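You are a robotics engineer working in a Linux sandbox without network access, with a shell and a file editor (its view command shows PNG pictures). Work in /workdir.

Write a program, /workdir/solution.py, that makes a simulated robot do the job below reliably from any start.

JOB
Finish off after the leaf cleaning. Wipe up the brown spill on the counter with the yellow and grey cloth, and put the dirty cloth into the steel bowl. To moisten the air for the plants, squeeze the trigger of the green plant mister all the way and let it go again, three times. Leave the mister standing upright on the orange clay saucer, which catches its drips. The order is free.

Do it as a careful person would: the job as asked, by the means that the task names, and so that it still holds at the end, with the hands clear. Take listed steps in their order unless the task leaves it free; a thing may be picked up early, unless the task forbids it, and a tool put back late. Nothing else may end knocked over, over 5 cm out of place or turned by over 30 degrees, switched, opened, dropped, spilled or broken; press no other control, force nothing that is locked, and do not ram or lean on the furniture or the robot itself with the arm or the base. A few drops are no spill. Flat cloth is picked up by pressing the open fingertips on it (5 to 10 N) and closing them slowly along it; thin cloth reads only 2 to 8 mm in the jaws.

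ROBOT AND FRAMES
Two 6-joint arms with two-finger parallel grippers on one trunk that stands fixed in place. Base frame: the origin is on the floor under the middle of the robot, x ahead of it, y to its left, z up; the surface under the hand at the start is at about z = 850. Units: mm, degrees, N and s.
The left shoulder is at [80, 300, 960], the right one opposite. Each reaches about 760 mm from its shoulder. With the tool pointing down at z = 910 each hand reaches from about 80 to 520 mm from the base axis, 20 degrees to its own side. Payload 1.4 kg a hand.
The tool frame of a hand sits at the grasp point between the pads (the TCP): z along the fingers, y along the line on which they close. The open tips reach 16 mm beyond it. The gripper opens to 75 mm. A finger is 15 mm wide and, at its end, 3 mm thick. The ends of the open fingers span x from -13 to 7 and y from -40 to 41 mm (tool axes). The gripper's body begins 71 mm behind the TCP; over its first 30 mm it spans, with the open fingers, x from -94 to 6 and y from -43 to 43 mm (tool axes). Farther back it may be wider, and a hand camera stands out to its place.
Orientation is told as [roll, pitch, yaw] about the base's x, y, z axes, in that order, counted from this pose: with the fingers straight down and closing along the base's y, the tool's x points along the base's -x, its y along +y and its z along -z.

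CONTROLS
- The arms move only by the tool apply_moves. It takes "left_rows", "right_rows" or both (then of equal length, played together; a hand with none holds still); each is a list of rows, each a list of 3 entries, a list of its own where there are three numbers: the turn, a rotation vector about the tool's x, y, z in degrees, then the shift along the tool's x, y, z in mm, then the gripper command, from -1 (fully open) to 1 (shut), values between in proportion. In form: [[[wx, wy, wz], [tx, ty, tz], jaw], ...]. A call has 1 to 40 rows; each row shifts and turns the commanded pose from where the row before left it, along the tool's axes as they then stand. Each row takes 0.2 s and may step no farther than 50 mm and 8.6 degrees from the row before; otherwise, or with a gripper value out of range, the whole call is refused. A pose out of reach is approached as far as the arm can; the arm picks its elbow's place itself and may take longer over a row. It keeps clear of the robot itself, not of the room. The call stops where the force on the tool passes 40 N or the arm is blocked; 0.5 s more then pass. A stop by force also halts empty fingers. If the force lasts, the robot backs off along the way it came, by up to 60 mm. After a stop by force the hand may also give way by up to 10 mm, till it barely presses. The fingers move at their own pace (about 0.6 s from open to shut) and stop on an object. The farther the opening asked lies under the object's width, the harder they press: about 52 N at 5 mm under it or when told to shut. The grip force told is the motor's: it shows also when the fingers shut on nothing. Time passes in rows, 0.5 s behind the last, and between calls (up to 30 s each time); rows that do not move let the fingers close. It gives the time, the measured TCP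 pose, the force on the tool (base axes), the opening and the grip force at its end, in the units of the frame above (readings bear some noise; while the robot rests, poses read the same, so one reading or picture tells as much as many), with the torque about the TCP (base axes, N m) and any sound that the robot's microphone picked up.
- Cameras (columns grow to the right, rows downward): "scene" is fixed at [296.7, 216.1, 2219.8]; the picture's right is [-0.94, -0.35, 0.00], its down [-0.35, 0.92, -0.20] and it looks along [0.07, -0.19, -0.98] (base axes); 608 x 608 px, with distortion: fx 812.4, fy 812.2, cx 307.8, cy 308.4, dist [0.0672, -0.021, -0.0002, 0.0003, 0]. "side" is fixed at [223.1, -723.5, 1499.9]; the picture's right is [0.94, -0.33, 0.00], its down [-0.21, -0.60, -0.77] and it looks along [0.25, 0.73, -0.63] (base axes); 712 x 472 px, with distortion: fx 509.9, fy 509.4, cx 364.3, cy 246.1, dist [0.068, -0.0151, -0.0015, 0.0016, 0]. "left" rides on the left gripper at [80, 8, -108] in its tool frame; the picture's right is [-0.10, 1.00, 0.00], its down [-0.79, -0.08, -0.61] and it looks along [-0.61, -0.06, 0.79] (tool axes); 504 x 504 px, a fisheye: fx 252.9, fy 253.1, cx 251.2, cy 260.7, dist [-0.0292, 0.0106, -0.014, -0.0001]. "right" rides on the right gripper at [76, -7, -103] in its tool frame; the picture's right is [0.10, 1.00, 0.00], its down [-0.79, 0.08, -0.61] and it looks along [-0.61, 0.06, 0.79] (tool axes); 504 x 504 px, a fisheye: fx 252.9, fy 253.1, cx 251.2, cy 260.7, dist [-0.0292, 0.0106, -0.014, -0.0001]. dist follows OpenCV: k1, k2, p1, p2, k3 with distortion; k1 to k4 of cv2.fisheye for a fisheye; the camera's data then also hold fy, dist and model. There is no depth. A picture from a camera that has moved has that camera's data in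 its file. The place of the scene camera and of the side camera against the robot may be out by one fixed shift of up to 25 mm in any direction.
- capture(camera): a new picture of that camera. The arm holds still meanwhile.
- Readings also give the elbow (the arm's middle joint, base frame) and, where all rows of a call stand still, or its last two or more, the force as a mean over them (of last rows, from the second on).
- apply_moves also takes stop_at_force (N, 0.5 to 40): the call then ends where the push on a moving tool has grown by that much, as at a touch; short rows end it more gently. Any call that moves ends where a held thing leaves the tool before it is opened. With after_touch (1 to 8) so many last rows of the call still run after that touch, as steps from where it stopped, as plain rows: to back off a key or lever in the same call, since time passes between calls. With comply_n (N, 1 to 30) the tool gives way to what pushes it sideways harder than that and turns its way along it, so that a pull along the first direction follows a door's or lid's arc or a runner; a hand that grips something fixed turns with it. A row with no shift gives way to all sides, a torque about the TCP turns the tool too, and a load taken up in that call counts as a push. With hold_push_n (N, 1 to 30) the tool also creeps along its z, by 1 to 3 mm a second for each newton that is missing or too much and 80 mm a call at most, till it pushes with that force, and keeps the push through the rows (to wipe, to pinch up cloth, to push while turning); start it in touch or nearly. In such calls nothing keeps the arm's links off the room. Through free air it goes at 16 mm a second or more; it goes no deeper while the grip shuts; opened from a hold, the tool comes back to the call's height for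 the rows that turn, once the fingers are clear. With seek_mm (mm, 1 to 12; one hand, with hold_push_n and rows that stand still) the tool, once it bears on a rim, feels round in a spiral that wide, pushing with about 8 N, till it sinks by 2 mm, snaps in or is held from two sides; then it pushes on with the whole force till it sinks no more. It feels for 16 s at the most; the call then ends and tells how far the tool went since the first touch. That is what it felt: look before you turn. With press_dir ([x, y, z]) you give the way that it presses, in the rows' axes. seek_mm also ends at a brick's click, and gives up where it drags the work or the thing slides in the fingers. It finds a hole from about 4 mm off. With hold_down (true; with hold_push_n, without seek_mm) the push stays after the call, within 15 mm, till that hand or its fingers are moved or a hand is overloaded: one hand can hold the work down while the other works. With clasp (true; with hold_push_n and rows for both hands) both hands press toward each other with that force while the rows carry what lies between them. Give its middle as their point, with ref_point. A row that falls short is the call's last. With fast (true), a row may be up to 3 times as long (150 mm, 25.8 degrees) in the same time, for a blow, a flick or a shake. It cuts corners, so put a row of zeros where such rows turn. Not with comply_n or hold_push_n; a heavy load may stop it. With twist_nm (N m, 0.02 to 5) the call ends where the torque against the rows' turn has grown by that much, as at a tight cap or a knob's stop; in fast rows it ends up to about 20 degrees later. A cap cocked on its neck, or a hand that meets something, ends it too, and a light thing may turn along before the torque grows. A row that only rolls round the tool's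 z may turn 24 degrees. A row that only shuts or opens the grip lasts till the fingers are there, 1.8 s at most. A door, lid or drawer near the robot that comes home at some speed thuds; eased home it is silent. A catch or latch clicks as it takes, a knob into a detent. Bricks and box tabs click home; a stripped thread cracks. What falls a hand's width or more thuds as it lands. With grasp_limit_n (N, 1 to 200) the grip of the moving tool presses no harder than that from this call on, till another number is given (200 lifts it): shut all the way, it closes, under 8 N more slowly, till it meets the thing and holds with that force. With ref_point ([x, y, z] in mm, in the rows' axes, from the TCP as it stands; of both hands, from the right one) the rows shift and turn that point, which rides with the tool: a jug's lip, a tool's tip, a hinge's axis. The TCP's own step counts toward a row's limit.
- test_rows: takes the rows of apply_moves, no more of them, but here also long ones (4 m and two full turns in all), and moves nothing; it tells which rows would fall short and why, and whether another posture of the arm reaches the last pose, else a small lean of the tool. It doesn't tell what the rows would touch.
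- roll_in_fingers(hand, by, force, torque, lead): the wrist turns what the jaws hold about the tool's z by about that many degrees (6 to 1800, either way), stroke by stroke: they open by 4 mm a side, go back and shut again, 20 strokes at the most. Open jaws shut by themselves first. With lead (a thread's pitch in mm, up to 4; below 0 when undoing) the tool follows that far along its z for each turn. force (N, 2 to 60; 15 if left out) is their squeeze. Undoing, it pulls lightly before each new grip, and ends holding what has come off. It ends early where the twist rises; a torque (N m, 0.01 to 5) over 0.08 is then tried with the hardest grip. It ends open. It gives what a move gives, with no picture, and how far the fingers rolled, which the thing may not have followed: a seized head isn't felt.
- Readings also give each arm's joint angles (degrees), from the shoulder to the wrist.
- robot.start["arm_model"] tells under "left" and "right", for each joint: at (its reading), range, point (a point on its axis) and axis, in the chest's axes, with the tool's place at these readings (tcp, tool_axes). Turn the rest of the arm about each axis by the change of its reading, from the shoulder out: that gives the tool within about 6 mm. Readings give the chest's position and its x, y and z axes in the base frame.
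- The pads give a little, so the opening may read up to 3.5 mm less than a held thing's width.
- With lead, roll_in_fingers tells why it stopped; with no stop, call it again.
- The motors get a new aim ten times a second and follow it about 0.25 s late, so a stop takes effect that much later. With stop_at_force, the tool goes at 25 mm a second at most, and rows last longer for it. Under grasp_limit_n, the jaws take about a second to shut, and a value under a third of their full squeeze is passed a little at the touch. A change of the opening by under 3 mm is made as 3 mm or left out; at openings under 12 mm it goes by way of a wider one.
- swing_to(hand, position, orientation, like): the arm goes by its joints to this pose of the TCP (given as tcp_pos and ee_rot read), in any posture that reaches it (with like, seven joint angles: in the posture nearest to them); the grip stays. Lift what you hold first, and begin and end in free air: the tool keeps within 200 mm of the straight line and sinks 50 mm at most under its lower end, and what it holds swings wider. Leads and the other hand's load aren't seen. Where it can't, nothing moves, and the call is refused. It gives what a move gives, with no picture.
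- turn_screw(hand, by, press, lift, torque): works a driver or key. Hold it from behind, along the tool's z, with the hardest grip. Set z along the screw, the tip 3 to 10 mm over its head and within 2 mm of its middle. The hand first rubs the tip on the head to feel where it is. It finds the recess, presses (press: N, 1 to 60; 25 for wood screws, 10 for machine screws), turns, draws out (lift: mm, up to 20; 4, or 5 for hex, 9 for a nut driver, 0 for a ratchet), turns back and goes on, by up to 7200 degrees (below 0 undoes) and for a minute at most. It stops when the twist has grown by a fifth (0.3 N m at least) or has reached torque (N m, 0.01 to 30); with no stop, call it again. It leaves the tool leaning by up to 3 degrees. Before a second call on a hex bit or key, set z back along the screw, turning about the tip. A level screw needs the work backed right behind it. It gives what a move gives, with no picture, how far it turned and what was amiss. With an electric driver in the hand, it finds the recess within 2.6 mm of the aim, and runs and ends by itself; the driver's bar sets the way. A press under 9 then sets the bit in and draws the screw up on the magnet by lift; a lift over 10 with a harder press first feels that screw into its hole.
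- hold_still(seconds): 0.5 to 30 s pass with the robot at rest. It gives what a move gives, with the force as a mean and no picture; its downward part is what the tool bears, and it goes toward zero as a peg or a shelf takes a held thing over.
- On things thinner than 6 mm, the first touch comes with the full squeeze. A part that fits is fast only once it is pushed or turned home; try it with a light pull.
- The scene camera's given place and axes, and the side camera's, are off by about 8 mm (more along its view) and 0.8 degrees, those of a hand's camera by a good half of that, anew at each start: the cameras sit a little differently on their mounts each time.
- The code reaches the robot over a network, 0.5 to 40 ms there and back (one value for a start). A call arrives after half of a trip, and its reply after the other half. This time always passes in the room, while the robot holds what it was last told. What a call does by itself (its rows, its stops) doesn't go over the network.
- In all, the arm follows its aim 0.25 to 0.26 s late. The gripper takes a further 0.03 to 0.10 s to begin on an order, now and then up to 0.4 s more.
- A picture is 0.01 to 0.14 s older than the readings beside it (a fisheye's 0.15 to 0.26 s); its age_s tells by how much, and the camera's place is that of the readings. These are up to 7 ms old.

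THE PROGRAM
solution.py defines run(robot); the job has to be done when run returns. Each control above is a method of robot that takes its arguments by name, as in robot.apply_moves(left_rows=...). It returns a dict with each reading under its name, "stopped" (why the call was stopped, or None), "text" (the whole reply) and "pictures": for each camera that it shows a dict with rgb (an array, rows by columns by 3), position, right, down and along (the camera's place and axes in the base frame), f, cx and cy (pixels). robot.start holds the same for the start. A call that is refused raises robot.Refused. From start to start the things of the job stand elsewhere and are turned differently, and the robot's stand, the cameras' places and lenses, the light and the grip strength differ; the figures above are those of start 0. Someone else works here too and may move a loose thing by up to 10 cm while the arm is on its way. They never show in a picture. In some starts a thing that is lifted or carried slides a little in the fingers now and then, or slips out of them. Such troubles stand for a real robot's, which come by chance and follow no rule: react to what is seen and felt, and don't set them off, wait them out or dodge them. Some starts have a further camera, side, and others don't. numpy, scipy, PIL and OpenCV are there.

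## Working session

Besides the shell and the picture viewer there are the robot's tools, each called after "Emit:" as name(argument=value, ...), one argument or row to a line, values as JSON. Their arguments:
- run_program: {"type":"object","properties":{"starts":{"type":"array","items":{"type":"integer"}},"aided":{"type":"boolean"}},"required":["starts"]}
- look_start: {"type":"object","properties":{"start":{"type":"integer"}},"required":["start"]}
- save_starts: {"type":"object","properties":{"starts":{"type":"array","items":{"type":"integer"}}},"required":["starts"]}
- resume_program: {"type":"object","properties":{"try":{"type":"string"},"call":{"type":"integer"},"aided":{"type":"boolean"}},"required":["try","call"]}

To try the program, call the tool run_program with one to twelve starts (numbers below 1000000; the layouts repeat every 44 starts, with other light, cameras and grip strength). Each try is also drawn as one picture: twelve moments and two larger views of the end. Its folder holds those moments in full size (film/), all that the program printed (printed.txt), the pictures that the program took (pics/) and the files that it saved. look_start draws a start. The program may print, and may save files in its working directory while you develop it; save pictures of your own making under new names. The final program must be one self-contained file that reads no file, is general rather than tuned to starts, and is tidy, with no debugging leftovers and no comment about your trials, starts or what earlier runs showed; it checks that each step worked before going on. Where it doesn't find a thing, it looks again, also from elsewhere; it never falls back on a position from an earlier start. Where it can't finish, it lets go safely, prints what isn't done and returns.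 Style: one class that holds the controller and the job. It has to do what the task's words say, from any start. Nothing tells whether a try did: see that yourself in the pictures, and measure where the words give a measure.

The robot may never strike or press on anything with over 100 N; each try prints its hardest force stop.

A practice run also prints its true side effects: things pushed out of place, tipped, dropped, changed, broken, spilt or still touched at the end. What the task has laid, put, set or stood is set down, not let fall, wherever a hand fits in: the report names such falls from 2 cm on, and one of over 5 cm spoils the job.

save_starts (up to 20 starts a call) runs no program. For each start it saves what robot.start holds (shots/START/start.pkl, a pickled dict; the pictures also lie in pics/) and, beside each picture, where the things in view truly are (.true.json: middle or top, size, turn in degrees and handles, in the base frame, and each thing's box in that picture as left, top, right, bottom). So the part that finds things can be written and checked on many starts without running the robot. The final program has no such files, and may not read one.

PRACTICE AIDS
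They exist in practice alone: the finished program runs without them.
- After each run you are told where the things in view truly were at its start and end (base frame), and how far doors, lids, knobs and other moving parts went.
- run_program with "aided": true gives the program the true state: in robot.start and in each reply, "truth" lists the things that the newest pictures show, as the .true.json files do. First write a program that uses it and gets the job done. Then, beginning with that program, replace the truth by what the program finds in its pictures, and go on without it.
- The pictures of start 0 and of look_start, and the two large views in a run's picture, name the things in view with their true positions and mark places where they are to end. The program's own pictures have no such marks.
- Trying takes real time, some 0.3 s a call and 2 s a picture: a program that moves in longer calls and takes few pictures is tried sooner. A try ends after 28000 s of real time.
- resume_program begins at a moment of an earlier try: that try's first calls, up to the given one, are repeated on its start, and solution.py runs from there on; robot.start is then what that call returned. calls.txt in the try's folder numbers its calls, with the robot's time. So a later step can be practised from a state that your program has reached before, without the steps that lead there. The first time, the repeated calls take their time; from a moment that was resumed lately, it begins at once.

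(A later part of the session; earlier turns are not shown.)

View /workdir/dev/m.png

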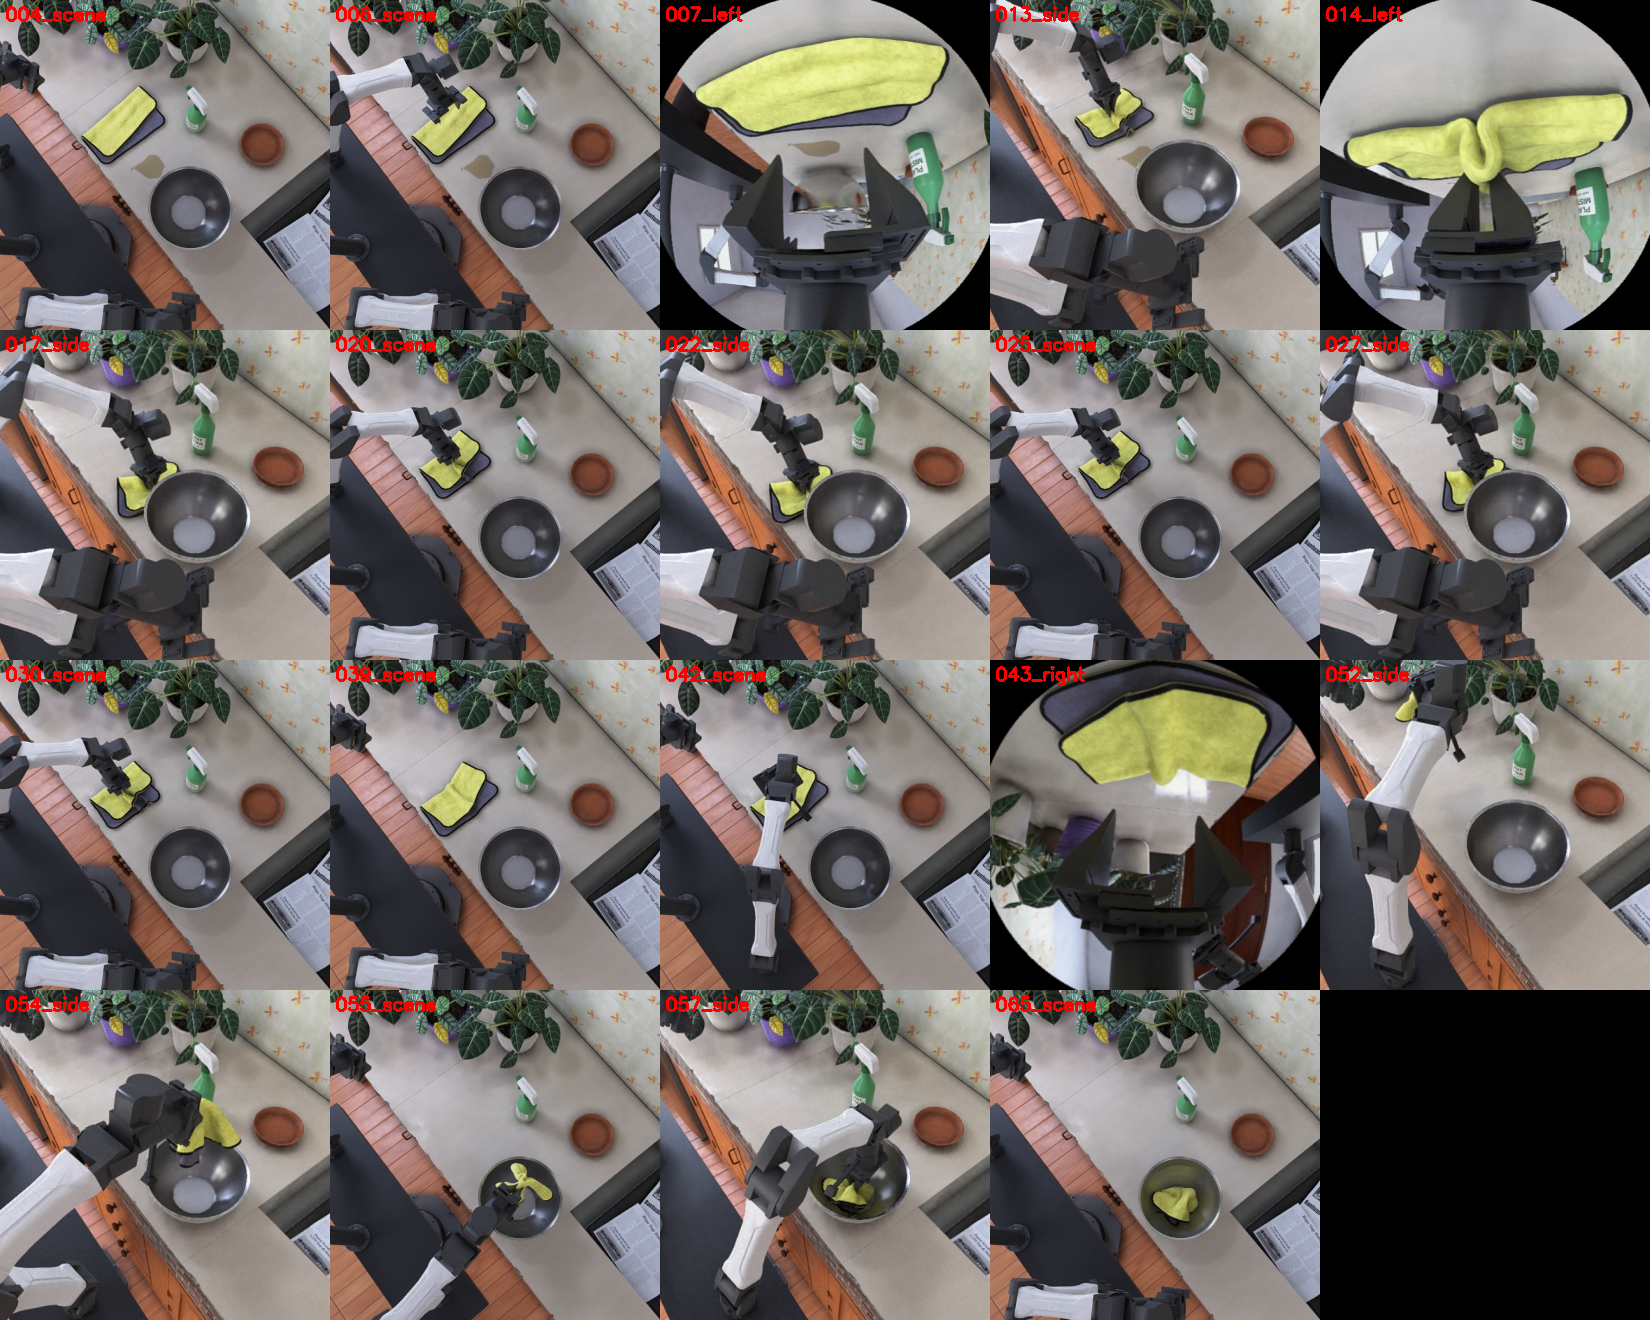

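```bash
cd /workdir && ls -la . src dev && cat src/00_head.py src/10_geometry.py src/20_camera.py src/30_models.py
```

```text
.:
total 100
drwxr-xr-x  9 agent agent  4096 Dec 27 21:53 .
drwxr-xr-x 22 root  root   4096 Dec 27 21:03 ..
drwxr-xr-x  2 agent agent  4096 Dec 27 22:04 __pycache__
drwxr-xr-x  2 agent agent  4096 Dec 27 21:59 dev
drwxr-xr-x  2 agent agent  4096 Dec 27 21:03 pics
drwxr-xr-x 11 agent agent  4096 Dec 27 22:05 runs
drwxr-xr-x 46 agent agent  4096 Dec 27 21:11 shots
-rw-r--r--  1 agent agent 59590 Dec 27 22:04 solution.py
drwxr-xr-x  2 agent agent  4096 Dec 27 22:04 src
drwxr-xr-x  3 agent agent  4096 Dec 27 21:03 start0

dev:
total 10040
drwxr-xr-x 2 agent agent    4096 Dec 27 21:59 .
drwxr-xr-x 9 agent agent    4096 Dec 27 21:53 ..
-rw-r--r-- 1 agent agent     668 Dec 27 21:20 all.py
-rwxr-xr-x 1 agent agent     115 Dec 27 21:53 b.sh
-rw-r--r-- 1 agent agent     790 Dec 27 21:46 col.py
-rw-r--r-- 1 agent agent     616 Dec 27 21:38 core.py
-rw-r--r-- 1 agent agent     624 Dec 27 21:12 crop.py
-rw-r--r-- 1 agent agent    2441 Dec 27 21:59 dbg.py
-rw-r--r-- 1 agent agent    1467 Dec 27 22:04 e.py
-rw-r--r-- 1 agent agent     740 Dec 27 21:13 e1.py
-rw-r--r-- 1 agent agent    2544 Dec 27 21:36 fing.py
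-rw-r--r-- 1 agent agent    1345 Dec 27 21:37 fing2.py
-rw-r--r-- 1 agent agent     544 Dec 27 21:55 fits.py
-rw-r--r-- 1 agent agent     699 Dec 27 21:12 geo.py
-rw-r--r-- 1 agent agent     800 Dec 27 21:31 ident.py
-rw-r--r-- 1 agent agent    1936 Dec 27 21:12 kin.py
-rw-r--r-- 1 agent agent    2021 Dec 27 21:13 lib0.py
-rw-r--r-- 1 agent agent    2632 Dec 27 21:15 lib1.py
-rw-r--r-- 1 agent agent    3328 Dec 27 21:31 lib2.py
-rw-r--r-- 1 agent agent 3397089 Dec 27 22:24 m.png
-rw-r--r-- 1 agent agent 3222950 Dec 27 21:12 m0.png
-rw-r--r-- 1 agent agent 3555209 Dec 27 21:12 m1.png
-rw-r--r-- 1 agent agent    1467 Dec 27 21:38 mfit.py
-rw-r--r-- 1 agent agent     807 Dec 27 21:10 mont.py
-rw-r--r-- 1 agent agent     645 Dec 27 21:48 scn.py
-rw-r--r-- 1 agent agent     614 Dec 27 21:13 show.py
-rw-r--r-- 1 agent agent     566 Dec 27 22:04 t.py
-rw-r--r-- 1 agent agent     833 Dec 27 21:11 tab.py

src:
total 76
drwxr-xr-x 2 agent agent  4096 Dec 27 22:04 .
drwxr-xr-x 9 agent agent  4096 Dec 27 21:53 ..
-rw-r--r-- 1 agent agent  2999 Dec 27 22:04 00_head.py
-rw-r--r-- 1 agent agent  1334 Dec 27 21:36 10_geometry.py
-rw-r--r-- 1 agent agent  6738 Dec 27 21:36 20_camera.py
-rw-r--r-- 1 agent agent  1758 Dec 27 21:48 30_models.py
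-rw-r--r-- 1 agent agent  7512 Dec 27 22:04 40_find.py
-rw-r--r-- 1 agent agent 13588 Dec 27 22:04 50_arm.py
-rw-r--r-- 1 agent agent 15872 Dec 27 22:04 60_mister.py
-rw-r--r-- 1 agent agent  5881 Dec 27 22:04 70_cloth.py
"""Mist the air, stand the mister on its saucer, wipe up the spill and put the cloth in the bowl."""
import itertools

import cv2
import numpy as np
from scipy import ndimage
from scipy.spatial import ConvexHull
from scipy.spatial.transform import Rotation

HANDS = LEFT, RIGHT = 'left', 'right'
UP, LEVEL = np.array([0.0, 0.0, 1.0]), np.array([1.0, 1.0, 0.0])

# The things of the job (mm).
COUNTER = 850.0
BOWL_RADIUS, BOWL_HEIGHT = 130.0, 125.0
SAUCER_RADIUS, SAUCER_HEIGHT, SAUCER_FLOOR = 75.0, 28.0, 8.0

# The part of the counter that is searched, as a grid of x and y.
PLAN_STEP = 2.5
PLAN = np.stack(np.meshgrid(np.arange(170, 1020, PLAN_STEP), np.arange(-570, 520, PLAN_STEP), indexing='ij'), -1)

# Pictures.
FISHEYE_RIM = 1.06
EDGE_FLOOR = 2.0

# The arm and its hand (mm). A finger section is its z, its least x and its thickness.
SHOULDER_OFFSET, UPPER_ARM, FOREARM, WRIST_LINK = 20.0, 264.0, 252.3, 74.0
WRIST_TO_TCP = np.array([44.0, 0.0, 166.3])
FINGER_SECTIONS = ((15.1, -5.2, 2.8), (-9, -25.3, 6.4), (-36, -45.4, 17.5))
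FULL_OPENING = 75.0
HAND_BALLS = np.array(
    [(80, 0, -108, 24), (52, 0, -113, 12), (28, 0, -117, 12), (-44, 0, -122, 33), (-95, 0, -166, 38)]
    + [(x, y, -86, 15) for x in (-82, -57, -31, -6) for y in (-31, 0, 31)]
    + [(x, y, z, 12) for x, z in ((-3, -55), (-28, -55), (-53, -60), (-3, -30), (-28, -30)) for y in (-40, 0, 40)]
    + [(-3, y, 4, 12) for y in (-30, 0, 30)], float)
SOFTNESS = 1 / np.array([80e3, 68e3, 90e3, 11e3, 11e3, 11e3])
STICKING = np.radians([0.15, 0.5, 0.4, 0.45, 0.25, 0.15])

# Grips on the mister: toward its nozzle, over its foot and past its axis (mm).
TRIGGER_GRIP, COLLAR_GRIP = (17.0, 154.0, 2.0), (0.0, 154.0, 3.0)
COLLAR_OPENING = 46.0
STAND_OFF = 120.0
MISTER_WEIGHT = 3.6
CARRY_HEIGHT = 42.0
SQUEEZES = 3

# Handling the cloth: heights of the TCP over the counter (mm) and forces (N).
CLOTH_TOUCH, CLOTH_HOVER, CLOTH_CLEAR = 20.0, 100.0, 310.0
PINCH_FORCE, WIPE_FORCE = 7.0, 3.5


class Unfinished(Exception):
    """A step could not be done."""


class LeafCareFinish:
    def __init__(self, robot):
        self.robot = robot
        self.readings = dict(robot.start)
        chest, chest_axes = np.array(robot.start['chest position']), np.array(robot.start['chest axes'])
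        # Places are kept as the scene camera gives them; offset takes a hand's readings into that frame.
        self.offset = {hand: np.zeros(3) for hand in HANDS}
        self.placed = set()
        self.base, self.command, self.trim = {}, {}, {}
        self.load = dict.fromkeys(HANDS, 0.0)
        self.opening = dict.fromkeys(HANDS, FULL_OPENING)
        self.mount, self.mount_share = {}, dict.fromkeys(HANDS, 0.0)
        for hand in HANDS:
            points = chest + np.array(robot.start['arm_model'][hand]['point']) @ chest_axes
            self.base[hand] = np.r_[points[0, :2], points[1, 2]]
            self.resync(hand)
        self.bowl = self.saucer = self.mister = self.cloth = self.spill = None
        self.squeezes = 0

    # ----------------------------------------------------------------- geometry

    @staticmethod
    def unit(vectors):
        vectors = np.asarray(vectors, float)
        return vectors / np.maximum(np.linalg.norm(vectors, axis=-1, keepdims=True), 1e-9)

    @staticmethod
    def turn(vector):
        """Rotation matrix of a rotation vector in degrees."""
        return Rotation.from_rotvec(np.asarray(vector, float), degrees=True).as_matrix()

    @staticmethod
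    def turn_vector(matrix):
        return Rotation.from_matrix(matrix).as_rotvec(degrees=True)

    @staticmethod
    def attitude(roll, pitch, yaw):
        """Tool axes (as columns) for an orientation as the robot tells it."""
        return Rotation.from_euler('xyz', [roll, pitch, yaw], degrees=True).as_matrix() @ np.diag([-1.0, 1, -1])

    @staticmethod
    def lathe(profile, count=24):
        """Corners of a round part with this (height, radius) profile."""
        angles = np.arange(count) * 2 * np.pi / count
        return np.vstack([np.c_[r * np.cos(angles), r * np.sin(angles), np.full(count, h)] for h, r in profile])

    @staticmethod
    def prism(profile, half_width):
        """Corners of a flat-sided part with this (x, z) profile."""
        return np.array([[x, side * half_width, z] for x, z in profile for side in (-1, 1)], float)

    # ------------------------------------------------------------------ cameras

    @staticmethod
    def project(pic, points):
        """Pixels of base-frame points."""
        axes = np.array([pic['right'], pic['down'], pic['along']])
        x, y, z = np.moveaxis((np.asarray(points, float) - pic['position']) @ axes.T, -1, 0)
        k = pic.get('dist', np.zeros(5))
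        if pic.get('model') == 'fisheye':
            radius = np.maximum(np.hypot(x, y), 1e-9)
            angle = np.minimum(np.arctan2(radius, z), 1.35)
            gain = angle * np.polyval([k[3], k[2], k[1], k[0], 1], angle ** 2) / radius
            u, v = x * gain, y * gain
        else:
            a, b = x / np.maximum(z, 1), y / np.maximum(z, 1)
            r2 = np.minimum(a * a + b * b, 2.0)
            gain = np.polyval([k[4], k[1], k[0], 1], r2)
            u = a * gain + 2 * k[2] * a * b + k[3] * (r2 + 2 * a * a)
            v = b * gain + 2 * k[3] * a * b + k[2] * (r2 + 2 * b * b)
        return np.stack([pic['cx'] + pic['f'] * u, pic['cy'] + pic.get('fy', pic['f']) * v], -1)

    @staticmethod
    def in_view(pic, pixels, margin=2):
        """Which pixels lie in the lit part of the picture."""
        rows, columns = pic['rgb'].shape[:2]
        u, v = pixels[..., 0], pixels[..., 1]
        seen = (u > margin) & (v > margin) & (u < columns - 1 - margin) & (v < rows - 1 - margin)
        if pic.get('model') == 'fisheye':
            seen &= np.hypot(u - pic['cx'], v - pic['cy']) < FISHEYE_RIM * pic['f'] - margin
        return seen

    @staticmethod
    def sample(image, pixels):
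        """Bilinear values of a one-channel image."""
        return ndimage.map_coordinates(image, [pixels[..., 1], pixels[..., 0]], order=1, mode='nearest')

    @classmethod
    def silhouette(cls, eye, parts, others=(), spacing=3.0):
        """Points round the union of convex parts as seen from eye, and the edge's direction at each.

        Stretches that overlap one of the other parts are left out.
        """
        ahead = cls.unit(np.vstack(parts).mean(0) - eye)
        across = cls.unit(np.cross(ahead, np.eye(3)[np.argmin(abs(ahead))]))
        plane = np.array([across, np.cross(ahead, across)]).T

        def flat(points):
            return (points - eye) @ plane / np.maximum((points - eye) @ ahead, 5)[:, None]

        hulls = [ConvexHull(flat(part)) for part in [*parts, *others]]
        found = []
        for part, hull in zip(parts, hulls):
            loop = part[np.r_[hull.vertices, hull.vertices[0]]]
            steps = np.diff(loop, axis=0)
            ends = np.cumsum(np.linalg.norm(steps, axis=1))
            marks = np.arange(spacing / 2, ends[-1], spacing)
            index = np.searchsorted(ends, marks)
            along = cls.unit(steps[index])
            points = loop[index + 1] - along * (ends[index] - marks)[:, None]
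            slack = 1.0 / np.linalg.norm(points - eye, axis=1)
            free = np.ones(len(points), bool)
            for other in hulls:
                if other is not hull:
                    free &= (flat(points) @ other.equations[:, :2].T + other.equations[:, 2]).max(1) > slack
            found.append(np.hstack([points, along])[free])
        found = np.vstack(found)
        return found[:, :3], found[:, 3:]

    def edge_profiles(self, pic, image, points, along, reach):
        """How sharply the image falls outward across the edges, up to reach pixels off them."""
        pixels = self.project(pic, points)
        tangent = self.unit(self.project(pic, points + 0.5 * along) - pixels)
        normal = np.c_[tangent[:, 1], -tangent[:, 0]]
        offsets = np.arange(-reach - 2, reach + 2.01, 0.5)
        grid = pixels[:, None] + offsets[:, None] * normal[:, None]
        values = sum(self.sample(image, grid + side * tangent[:, None]) for side in (-1, 0, 1)) / 3
        fall = -2 * ndimage.gaussian_filter1d(values, 1.6, axis=1, order=1, mode='nearest')
        return pixels, normal, offsets[3:-3], (fall * self.in_view(pic, grid, 4))[:, 3:-3]

    def fit_model(self, pic, layers, pose, slack, reaches, others=()):
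        """Move a model till its outline lies on the picture's edges.

        layers: pairs of an image and the convex parts that are bright in it.
        slack: how far the pose may plausibly be off (mm along, degrees about the base's axes).
        others: base-frame parts that may hide the model.
        Returns the pose, the share of the outline that found its edge, and their strength.
        """
        slack = np.asarray(slack, float)

        def moved(x):
            return pose[0] + x[:3] * slack[:3], self.turn(x[3:] * slack[3:]) @ pose[1]

        def misses(x):
            origin, axes = moved(x)
            return ((self.project(pic, model @ axes.T + origin) - goal) * normal).sum(1)

        x = np.zeros(6)
        for reach in reaches:
            origin, axes = moved(x)
            eye = (pic['position'] - origin) @ axes
            found = []
            for image, parts in layers:
                if image is None:
                    continue
                rest = [part for _, more in layers if more is not parts for part in more]
                rest += [(part - origin) @ axes for part in others]
                points, along = self.silhouette(eye, parts, rest)
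                pixels, normal, offsets, fall = self.edge_profiles(
                    pic, image, points @ axes.T + origin, along @ axes.T, reach)
                best = 1 + np.argmax((fall * (1 - 0.4 * (offsets / reach) ** 2))[:, 1:-1], axis=1)
                before, peak, after = (fall[np.arange(len(best)), best + i] for i in (-1, 0, 1))
                fine = np.clip(0.25 * (after - before) / np.maximum(2 * peak - before - after, 1e-6), -0.5, 0.5)
                goal = pixels + (offsets[best] + fine)[:, None] * normal
                found.append(np.c_[points, goal, normal, peak][self.in_view(pic, pixels, 5)])
            found = np.vstack(found)
            if len(found) < 12:
                return pose, 0.0, 0.0
            model, goal, normal, peak = found[:, :3], found[:, 3:5], found[:, 5:7], found[:, 7]
            trust = np.clip(peak / max(0.5 * np.percentile(peak, 75), EDGE_FLOOR), 0, 1)
            for _ in range(4):
                miss = misses(x)
                weight = trust / (1 + (miss / (0.3 * reach)) ** 2)
                jacobian = np.array([misses(x + 1e-3 * step) - miss for step in np.eye(6)]).T / 1e-3
                x -= np.linalg.solve(jacobian.T @ (weight[:, None] * jacobian) + np.eye(6),
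                                     jacobian.T @ (weight * miss) + x)
        good = (abs(misses(x)) < 1.2) & (peak > EDGE_FLOOR)
        return moved(x), good.mean(), float((peak * good).mean())

    # ------------------------------------------------------------------- shapes

    @classmethod
    def mister_parts(cls):
        """The mister's green parts, its label and its white head: x toward the nozzle, z up from the foot."""
        green = [cls.lathe([(0, 30.5), (3, 33), (33, 33)], 32),
                 cls.lathe([(89, 33), (101, 33), (106, 31.8), (141.5, 12)], 32),
                 cls.lathe([(141.5, 12), (162, 12)]),
                 cls.lathe([(162, 14.5), (181, 14.5)]),
                 cls.lathe([(181, 10.5), (194, 10.5)]),
                 cls.prism([(31, 200), (39, 200), (46, 175), (39.5, 175)], 6),
                 cls.prism([(46, 175), (39.5, 175), (38.5, 155), (43.5, 155)], 6),
                 cls.prism([(44, 205), (57, 205), (57, 221), (44, 221)], 8)]
        label = [cls.lathe([(33, 33), (89, 33)], 32)]
        head = [cls.prism([(43, 203), (43, 221), (39, 223), (-26, 221), (-33, 215), (-37, 200),
                           (-17, 193), (11, 193)], 12),
                cls.prism([(-37, 200), (-40, 185), (-35, 178), (-17, 193)], 12)]
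        return green, label, head

    @staticmethod
    def finger_parts(opening):
        """The fingers in the tool frame, and the block that they stand on."""
        fingers = []
        face = opening / 2
        for side in (-1, 1):
            sections = [[[6, side * face, z], [6, side * (face + thick), z],
                         [back, side * face, z], [back, side * (face + 1), z]]
                        for z, back, thick in FINGER_SECTIONS]
            fingers += [np.array(a + b, float) for a, b in zip(sections, sections[1:])]
        block = np.array(list(itertools.product((-90, 8), (-25 - face, 25 + face), (-35, -70))), float)
        return fingers, [block]
```

```bash
cd /workdir && cat src/40_find.py
```

```text
    # ----------------------------------------------------------- finding things

    def plan_view(self, pic, image, height, unseen=0.0):
        """The image laid out on the plan, as if all in it were at this height over the counter."""
        pixels = self.project(pic, np.dstack([PLAN, np.full(PLAN.shape[:2], COUNTER + height)])).astype(np.float32)
        view = cv2.remap(image.astype(np.float32), pixels[..., 0], pixels[..., 1], cv2.INTER_LINEAR)
        view[~self.in_view(pic, pixels)] = unseen
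        return view

    def balanced(self, pic):
        """The picture's colours, scaled so that the bare counter has 1 in each."""
        if 'balanced' not in pic:
            rgb = cv2.GaussianBlur(pic['rgb'].astype(np.float32), (0, 0), 0.7)
            middle = (abs(PLAN[..., 0] - 600) < 230) & (abs(PLAN[..., 1]) < 300)
            colours = self.plan_view(pic, rgb, 0)[middle]
            light = colours.min(1)
            pale = colours[(light >= 0.6 * np.percentile(light, 90)) & (light >= 0.6 * colours.max(1))]
            pic['balanced'] = rgb / np.maximum(np.median(pale, 0) if len(pale) else rgb.mean((0, 1)), 1)
        return pic['balanced']

    @staticmethod
    def greenness(rgb):
        rgb = rgb.astype(np.float32)
        return rgb[..., 1] - 0.9 * rgb[..., 0] - 0.25 * rgb[..., 2]

    @staticmethod
    def blobs(mask, least_area):
        """The connected patches of a plan mask with at least that many square mm, largest first."""
        labels, count = ndimage.label(mask)
        areas = np.bincount(labels.ravel(), minlength=count + 1)[1:] * PLAN_STEP ** 2
        return [labels == 1 + i for i in np.argsort(-areas) if areas[i] >= least_area]

    def find_round(self, pic, image, height, radius, inner, outer):
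        """Middle and contrast of the circle where the image is highest just inside against just outside."""
        reach = int((radius + outer[1]) / PLAN_STEP) + 1
        beyond = np.hypot(*np.mgrid[-reach:reach + 1, -reach:reach + 1]) * PLAN_STEP - radius
        inside, outside = (((beyond >= low) & (beyond <= high)).astype(np.float32) for low, high in (inner, outer))
        score = cv2.filter2D(self.plan_view(pic, image, height), -1, inside / inside.sum() - outside / outside.sum(),
                             borderType=cv2.BORDER_REPLICATE)
        score[PLAN[..., 0] < 300] = 0
        peak = np.unravel_index(np.argmax(score), score.shape)
        top = (score > 0.93 * score[peak]) & (np.linalg.norm(PLAN - PLAN[peak], axis=-1) < 15)
        return np.r_[PLAN[top].mean(0), COUNTER] if top.any() else None, score[peak]

    def find_saucer(self, pic):
        red, green, _ = np.moveaxis(self.balanced(pic), -1, 0)
        orange = np.clip(((red - green) / (red + green + 0.1) - 0.08) / 0.12, 0, 1)
        middle, contrast = self.find_round(pic, orange, SAUCER_HEIGHT, SAUCER_RADIUS, (-12, -1), (1, 12))
        return middle if contrast > 0.35 else None

    def find_bowl(self, pic):
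        dark = np.clip((0.8 - self.balanced(pic).max(-1)) / 0.3, 0, 1)
        middle, contrast = self.find_round(pic, dark, BOWL_HEIGHT, BOWL_RADIUS, (-18, -7), (-4, 8))
        return middle if contrast > 0.3 else None

    def match_model(self, pic, layers, pose, ways, reach):
        """Slide a model along two ways, up to reach pixels, to where the picture speaks most for it.

        layers: from back to front, pairs of evidence (an image from -1 to 1, or None) and convex parts.
        Returns the evidence summed under the model, its mean, and the pose.
        """
        origin, axes = pose
        outlines = [[self.project(pic, part @ axes.T + origin) for part in parts] for _, parts in layers]
        corners = np.vstack(sum(outlines, []))
        low = np.floor(corners.min(0))
        size = np.minimum(np.ceil(corners.max(0) - low).astype(int) + 1, 900)
        canvas = np.zeros(size[::-1], np.uint8)
        for number, group in enumerate(outlines, 1):
            for outline in group:
                hull = cv2.convexHull(((outline - low) * 16).astype(np.int32))
                cv2.fillConvexPoly(canvas, hull, number, shift=4)
        score, area = 0, 1
        for number, (evidence, _) in enumerate(layers, 1):
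            if evidence is not None:
                window = cv2.warpAffine(evidence, np.c_[np.eye(2), reach - low], tuple(size + 2 * reach))
                score = score + cv2.matchTemplate(window, (canvas == number).astype(np.float32), cv2.TM_CCORR)
                area += (canvas == number).sum()
        _, total, _, place = cv2.minMaxLoc(score)
        middle = origin + 120 * axes[:, 2]
        rates = (self.project(pic, middle + ways) - self.project(pic, middle)).T
        return total, total / area, (origin + np.linalg.solve(rates, np.subtract(place, reach)) @ ways, axes)

    def match_mister(self, pic, pose, reach, head_only=False):
        """Match the mister, or just its head and nozzle, in a picture from above."""
        if 'green' not in pic:
            pic['green'] = np.clip((self.greenness(self.balanced(pic)) - 0.02) / 0.12, -1, 1)
            pic['white'] = np.clip((self.balanced(pic)[..., 2] - 1.15) / 0.15, -1, 1)
        body, label, head = self.mister_parts()
        layers = [(pic['green'], body[:1]), (None, label), (pic['green'], body[1:-1]),
                  (pic['green'], body[-1:]), (pic['white'], head)]
        return self.match_model(pic, layers[3:] if head_only else layers, pose, np.eye(3)[:2], reach)

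    def find_mister(self, pic):
        """Pose of the upright mister in a picture from above, or None."""
        green = self.plan_view(pic, self.greenness(self.balanced(pic)), 100) > 0.1
        matches = [self.match_mister(pic, (np.r_[PLAN[blob].mean(0), COUNTER], self.turn(yaw * UP)), 25)
                   for blob in self.blobs(green, 600)[:3] for yaw in range(0, 360, 12)]
        if not matches:
            return None
        foot, axes = max(matches, key=lambda match: match[0])[2]
        _, share, pose = max((self.match_mister(pic, (foot, self.turn(yaw * UP) @ axes), 5)
                              for yaw in range(-10, 11, 2)), key=lambda match: match[0])
        self.dbg = share
        return pose if share > 0.3 else None

    def find_cloth(self, pic):
        """Plan points of the cloth's yellow face, or None."""
        red, green, blue = np.moveaxis(self.balanced(pic), -1, 0)
        yellow = (np.minimum(red, green) - blue > 0.15 * green + 0.05) & (green > 0.95 * red) & (red > 0.7 * green)
        patches = self.blobs(self.plan_view(pic, yellow, 10) > 0.5, 2500)
        return PLAN[patches[0]] if patches else None

    def brownness(self, pic):
        """On the plan, how much browner than the bare counter each place is; not a number where it is hidden."""
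        red, green, blue = np.moveaxis(self.plan_view(pic, self.balanced(pic), 0), -1, 0)
        warmth = (red - blue) / (red + blue + 0.05)
        redness = (red - green) / (red + green + 0.05)
        plain = (green > 0.4) & (redness > 0.1 * warmth - 0.03) & (redness < 0.5 * warmth + 0.03)
        plain &= (warmth > -0.08) & (warmth < 0.27)
        return np.where(plain, warmth, np.nan)

    def find_spill(self, pic):
        """Plan mask of the spill with the drops round it, or None."""
        brown = ndimage.binary_opening(self.brownness(pic) > 0.06) & (PLAN[..., 0] > 300)
        patches = self.blobs(ndimage.binary_opening(brown, iterations=3), 900)
        return brown & ndimage.binary_dilation(patches[0], iterations=10) if patches else None
```

```bash
cd /workdir && cat src/50_arm.py
```

```text
    # ------------------------------------------------------------ the arm's shape

    def joints(self, hand, pose):
        """A point on each joint's axis and the axes for a tool pose, and about how many mm the arm has to spare."""
        position, axes = pose
        ahead = axes[:, 2]
        wrist = position - axes @ WRIST_TO_TCP
        outward = self.unit((wrist - self.base[hand]) * LEVEL)
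        side = np.array([-outward[1], outward[0], 0])
        link = self.unit(ahead - side * (ahead @ side))
        shoulder, bend = self.base[hand] + SHOULDER_OFFSET * outward, wrist - WRIST_LINK * link
        span = np.linalg.norm(bend - shoulder)
        line = (bend - shoulder) / span
        part = (UPPER_ARM ** 2 - FOREARM ** 2 + span ** 2) / (2 * span)
        elbow = shoulder + part * line + np.sqrt(max(UPPER_ARM ** 2 - part ** 2, 0)) * np.cross(line, side)
        forearm = self.unit(bend - elbow)
        nod = np.degrees(np.arctan2(np.cross(forearm, link) @ side, forearm @ link)) - 13.8
        sway = np.degrees(np.arcsin(np.clip(ahead @ side, -1, 1)))
        roll = np.degrees(np.arccos(np.clip(axes[:, 1] @ self.unit(side - ahead * (ahead @ side)), -1, 1)))
        spare = min(UPPER_ARM + FOREARM - span, (bend - shoulder) @ outward - 20, span - 150,
                    2 * (88 - abs(nod)), 2 * (80 - abs(sway)), 2 * (115 - roll))
        return (np.array([self.base[hand], shoulder, elbow, bend, wrist, wrist]),
                np.array([UP, side, side, side, np.cross(link, side), ahead]), spare)

    def jacobian(self, hand, pose):
        """The tool's shift (mm) and turn (radians) for a radian of each joint."""
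        points, axes, _ = self.joints(hand, pose)
        return np.hstack([np.cross(axes, pose[0] - points), axes]).T

    def joint_way(self, hand, start, goal):
        """How far each joint turns between two poses near each other."""
        twist = np.r_[goal[0] - start[0], np.radians(self.turn_vector(goal[1] @ start[1].T))]
        weights = np.array([1, 1, 1, 200, 200, 200])
        jacobian = self.jacobian(hand, goal) * weights[:, None]
        return np.linalg.solve(jacobian.T @ jacobian + 25 * np.eye(6), jacobian.T @ (twist * weights))

    def balls(self, hand, pose):
        """Middles and radii of balls that fill the arm and the hand."""
        points, _, _ = self.joints(hand, pose)
        shares = np.linspace(0, 1, 9)[1:, None]
        arm = np.vstack([a + shares * (b - a) for a, b in zip(points[1:4], points[2:5])])
        return (np.vstack([arm, HAND_BALLS[:, :3] @ pose[1].T + pose[0]]),
                np.r_[np.full(len(arm), 33.0), HAND_BALLS[:, 3]])

    @staticmethod
    def from_post(points, foot, radius, low, high):
        """Distances from an upright cylinder."""
        beside = np.hypot(*(points - foot)[:, :2].T) - radius
        beyond = abs(points[:, 2] - foot[2] - (low + high) / 2) - (high - low) / 2
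        return np.hypot(np.maximum(beside, 0), np.maximum(beyond, 0)) + np.minimum(np.maximum(beside, beyond), 0)

    def from_bowl(self, points):
        """Distances from the bowl's wall."""
        radius, height = np.hypot(*(points - self.bowl)[:, :2].T), points[:, 2] - COUNTER - BOWL_HEIGHT
        return np.where(height > 0, np.hypot(radius - BOWL_RADIUS, height),
                        abs(np.hypot(radius, 0.95 * height) - BOWL_RADIUS))

    def room(self, hand, pose, with_mister=True):
        """How far the arm keeps from the counter and the things on it."""
        points, radii = self.balls(hand, pose)
        gaps = [np.where((points[:, 0] > 250) & (np.linalg.norm(points - pose[0], axis=1) > 75), points[:, 2] - COUNTER, 500)]
        if self.bowl is not None:
            gaps.append(self.from_bowl(points))
        if self.saucer is not None:
            gaps.append(self.from_post(points, self.saucer, SAUCER_RADIUS, 0, SAUCER_HEIGHT))
        if self.mister is not None and with_mister:
            gaps += [self.from_post(points, self.mister[0], 33, 0, 150),
                     self.from_post(points, self.mister[0], 58, 150, 225)]
        return (np.min(gaps, axis=0) - radii).min()

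    def between(self, poses, step, turn=7.0):
        """Poses along the straight lines through the given ones, without the first."""
        filled = []
        for (a, a_axes), (b, b_axes) in zip(poses, poses[1:]):
            vector = self.turn_vector(b_axes @ a_axes.T)
            count = int(max(1, np.ceil(np.linalg.norm(b - a) / step), np.ceil(np.linalg.norm(vector) / turn)))
            filled += [(a + (b - a) * k / count, self.turn(vector * k / count) @ a_axes) for k in range(1, count + 1)]
        return filled

    def ease(self, hand, poses, with_mister=True, enough=30):
        """The least room along a path, in mm up to enough; the arm's limits count as a lack of room."""
        least = enough
        for pose in [poses[0], *self.between(poses, 25, 12)][::-1]:
            least = min(least, 10 + 2 * self.joints(hand, pose)[2], self.room(hand, pose, with_mister))
            if least < -30:
                break
        return least

    # ------------------------------------------------------------------- moving

    def pose(self, hand):
        return self.readings[hand + '_tcp_pos'] + self.offset[hand], self.attitude(*self.readings[hand + '_ee_rot'])

    def resync(self, hand):
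        """Take it that the hand is told to be where it is."""
        self.command[hand] = self.pose(hand)
        self.trim[hand] = np.zeros(6)

    def play(self, hand, commands, openings=None, **options):
        """Send the hand through these commanded poses, a row each; returns the last reply."""
        openings = [self.opening[hand]] * len(commands) if openings is None else openings
        rows = [[self.turn_vector(axes.T @ next_axes).tolist(), (axes.T @ (next_position - position)).tolist(),
                 float(np.clip(1 - 2 * opening / FULL_OPENING, -1, 1))]
                for (position, axes), (next_position, next_axes), opening
                in zip([self.command[hand], *commands], commands, openings)]
        self.command[hand], self.opening[hand] = commands[-1], openings[-1]
        for first in range(0, len(rows), 40):
            reply = self.robot.apply_moves(**{hand + '_rows': rows[first:first + 40]}, **options)
            self.readings.update(reply)
            if reply['stopped'] or 'out of reach' in reply['text']:
                self.resync(hand)
                break
        return reply

    def aim(self, hand, pose, sliding=np.zeros(6)):
        """The command that brings the soft arm to a pose, against its load and its joints' friction."""
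        jacobian = self.jacobian(hand, pose)
        twist = jacobian @ (self.trim[hand] + self.load[hand] * SOFTNESS * jacobian[2] + STICKING * sliding)
        return pose[0] + twist[:3], self.turn(np.degrees(twist[3:])) @ pose[1]

    def move(self, hand, *poses, step=40, **options):
        """Take the hand along straight lines through the poses."""
        path = [self.pose(hand), *self.between([self.pose(hand), *poses], 60, 20)]
        sliding = np.clip(self.joint_way(hand, path[-2], path[-1]) / np.radians(0.15), -1, 1)
        commands = [self.command[hand], *(self.aim(hand, pose) for pose in path[1:-1]), self.aim(hand, path[-1], sliding)]
        return self.play(hand, self.between(commands, step), **options)

    def settle(self, hand, pose, within=1.5, tries=4, step=40):
        """Move to a pose and correct what is left; tells whether the hand is there."""
        for _ in range(tries):
            if self.move(hand, pose, step=step)['stopped']:
                return False
            if np.linalg.norm(self.pose(hand)[0] - pose[0]) < within:
                return True
            self.trim[hand] += 0.7 * np.clip(self.joint_way(hand, self.pose(hand), pose), -0.02, 0.02)
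        return False

    def set_opening(self, hand, opening, rows=1, rest=0, **options):
        openings = [*np.linspace(self.opening[hand], opening, rows + 1)[1:], *[opening] * rest]
        return self.play(hand, [self.command[hand]] * len(openings), openings, **options)

    def tool_pose(self, position, tilt, yaw):
        """The tool leaning by tilt from straight down, its fingers pointing toward yaw."""
        return np.array(position, float), self.attitude(0, -tilt, yaw)

    @staticmethod
    def yaw_of(axes):
        return np.degrees(np.arctan2(-axes[0, 1], axes[1, 1]))

    def bearing(self, hand, place):
        return np.degrees(np.arctan2(*(place[:2] - self.base[hand][:2])[::-1]))

    def parking(self, hand):
        yaw = 15 if hand == LEFT else -40
        place = self.base[hand] + self.turn(yaw * UP) @ [260, 0, 0]
        return self.tool_pose([*place[:2], COUNTER + 230], 50, yaw)

    def travel(self, hand, goal):
        """Take the empty hand to a pose, by a way that keeps clear of things."""
        def above(pose, height, back):
            yaw, tilt = self.yaw_of(pose[1]), np.degrees(np.arccos(-pose[1][2, 2]))
            place = pose[0] - self.turn(yaw * UP) @ [back, 0, 0]
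            return self.tool_pose([*place[:2], max(place[2], COUNTER + height)], np.clip(tilt, 0.7 * height - 85, 70), yaw)

        start = self.pose(hand)
        ways = [[goal]] + [[above(start, height, leave), above(goal, height, arrive), goal]
                           for height, leave, arrive in itertools.product((150, 210, 270), (0, 60), (0, 60))]
        ways += [[above(goal, height, arrive), goal] for height in (150, 210, 270) for arrive in (0, 60)]
        enough = min(30, self.ease(hand, [start]), self.ease(hand, [goal]))

        def merit(way):
            length = sum(np.linalg.norm(b[0] - a[0]) for a, b in zip([start, *way], way))
            return self.ease(hand, [start, *way], enough=enough) - 0.01 * length

        way = max(ways, key=merit)
        if self.ease(hand, [start, *way]) < min(enough, 5) - 5:
            raise Unfinished(f'the {hand} hand has no clear way')
        self.trim[hand][:] = 0
        if self.move(hand, *way)['stopped']:
            raise Unfinished(f'the {hand} hand met something on its way')

    def park(self, hand):
        position, axes = self.pose(hand)
        if np.linalg.norm(position - self.parking(hand)[0]) > 25:
            if position[2] < COUNTER + 100:
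                self.move(hand, (np.r_[position[:2], COUNTER + 150], axes), step=25)
            self.travel(hand, self.parking(hand))

    def shift_frame(self, hand, shift):
        """Learn that the hand is that far from where it was thought; the other one is taken to be alike till it is known."""
        self.placed.add(hand)
        for each in HANDS:
            if each == hand or each not in self.placed:
                self.offset[each] = self.offset[each] + shift
                self.base[each] = self.base[each] + shift
                self.command[each] = (self.command[each][0] + shift, self.command[each][1])

    @staticmethod
    def other(hand):
        return RIGHT if hand == LEFT else LEFT

    # ------------------------------------------------------------------ looking

    def look(self, camera):
        reply = self.robot.capture(camera=camera)
        self.readings.update(reply)
        pic = dict(reply['pictures'][camera])
        pic['position'] = np.array(pic['position'], float)
        if camera in HANDS:
            pic['position'] += self.offset[camera]
            self.correct_mount(camera, pic)
        return pic

    def views(self):
        """Pictures of the counter, from ever more places."""
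        yield self.look('scene')
        for hand in HANDS:
            self.park(hand)
        yield self.look('scene')
        if 'side' in self.robot.start['pictures']:
            yield self.look('side')
        for hand, yaw in ((LEFT, -30), (RIGHT, 30)):
            self.travel(hand, self.tool_pose(self.base[hand] + self.turn(yaw * UP) @ [330, 0, 220], 50, yaw))
            pic = self.look(hand)
            self.park(hand)
            yield pic

    def refresh(self, pic, *names):
        """Update those of these things that the picture shows; returns the others."""
        missing = []
        for name in names:
            found = getattr(self, 'find_' + name)(pic)
            if found is None:
                missing.append(name)
            else:
                setattr(self, name, found)
        return missing

    def survey(self, *names):
        """Find these things anew."""
        for pic in self.views():
            names = self.refresh(pic, *names)
            if not names:
                return
        raise Unfinished('could not find the ' + ' and the '.join(names))

    def correct_mount(self, hand, pic):
        """Place a hand's camera by the open fingers that it sees."""
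        position, axes = self.pose(hand)
        camera_axes = np.array([pic['right'], pic['down'], pic['along']]).T
        if self.mount_share[hand] < 0.95 and self.readings[hand + '_opening'] > FULL_OPENING - 1.5:
            fingers, block = self.finger_parts(FULL_OPENING)
            layers = [(-pic['rgb'].mean(2), fingers), (None, block)]
            (origin, seen), share, _ = self.fit_model(pic, layers, (position, axes), [4, 4, 4, 0.4, 0.4, 0.4], [12, 6, 3, 2])
            if share > max(0.6, self.mount_share[hand]):
                self.mount[hand] = (seen.T @ (pic['position'] - origin), seen.T @ camera_axes)
                self.mount_share[hand] = share
        if hand in self.mount:
            pic['position'] = position + axes @ self.mount[hand][0]
            pic['right'], pic['down'], pic['along'] = (axes @ self.mount[hand][1]).T
```

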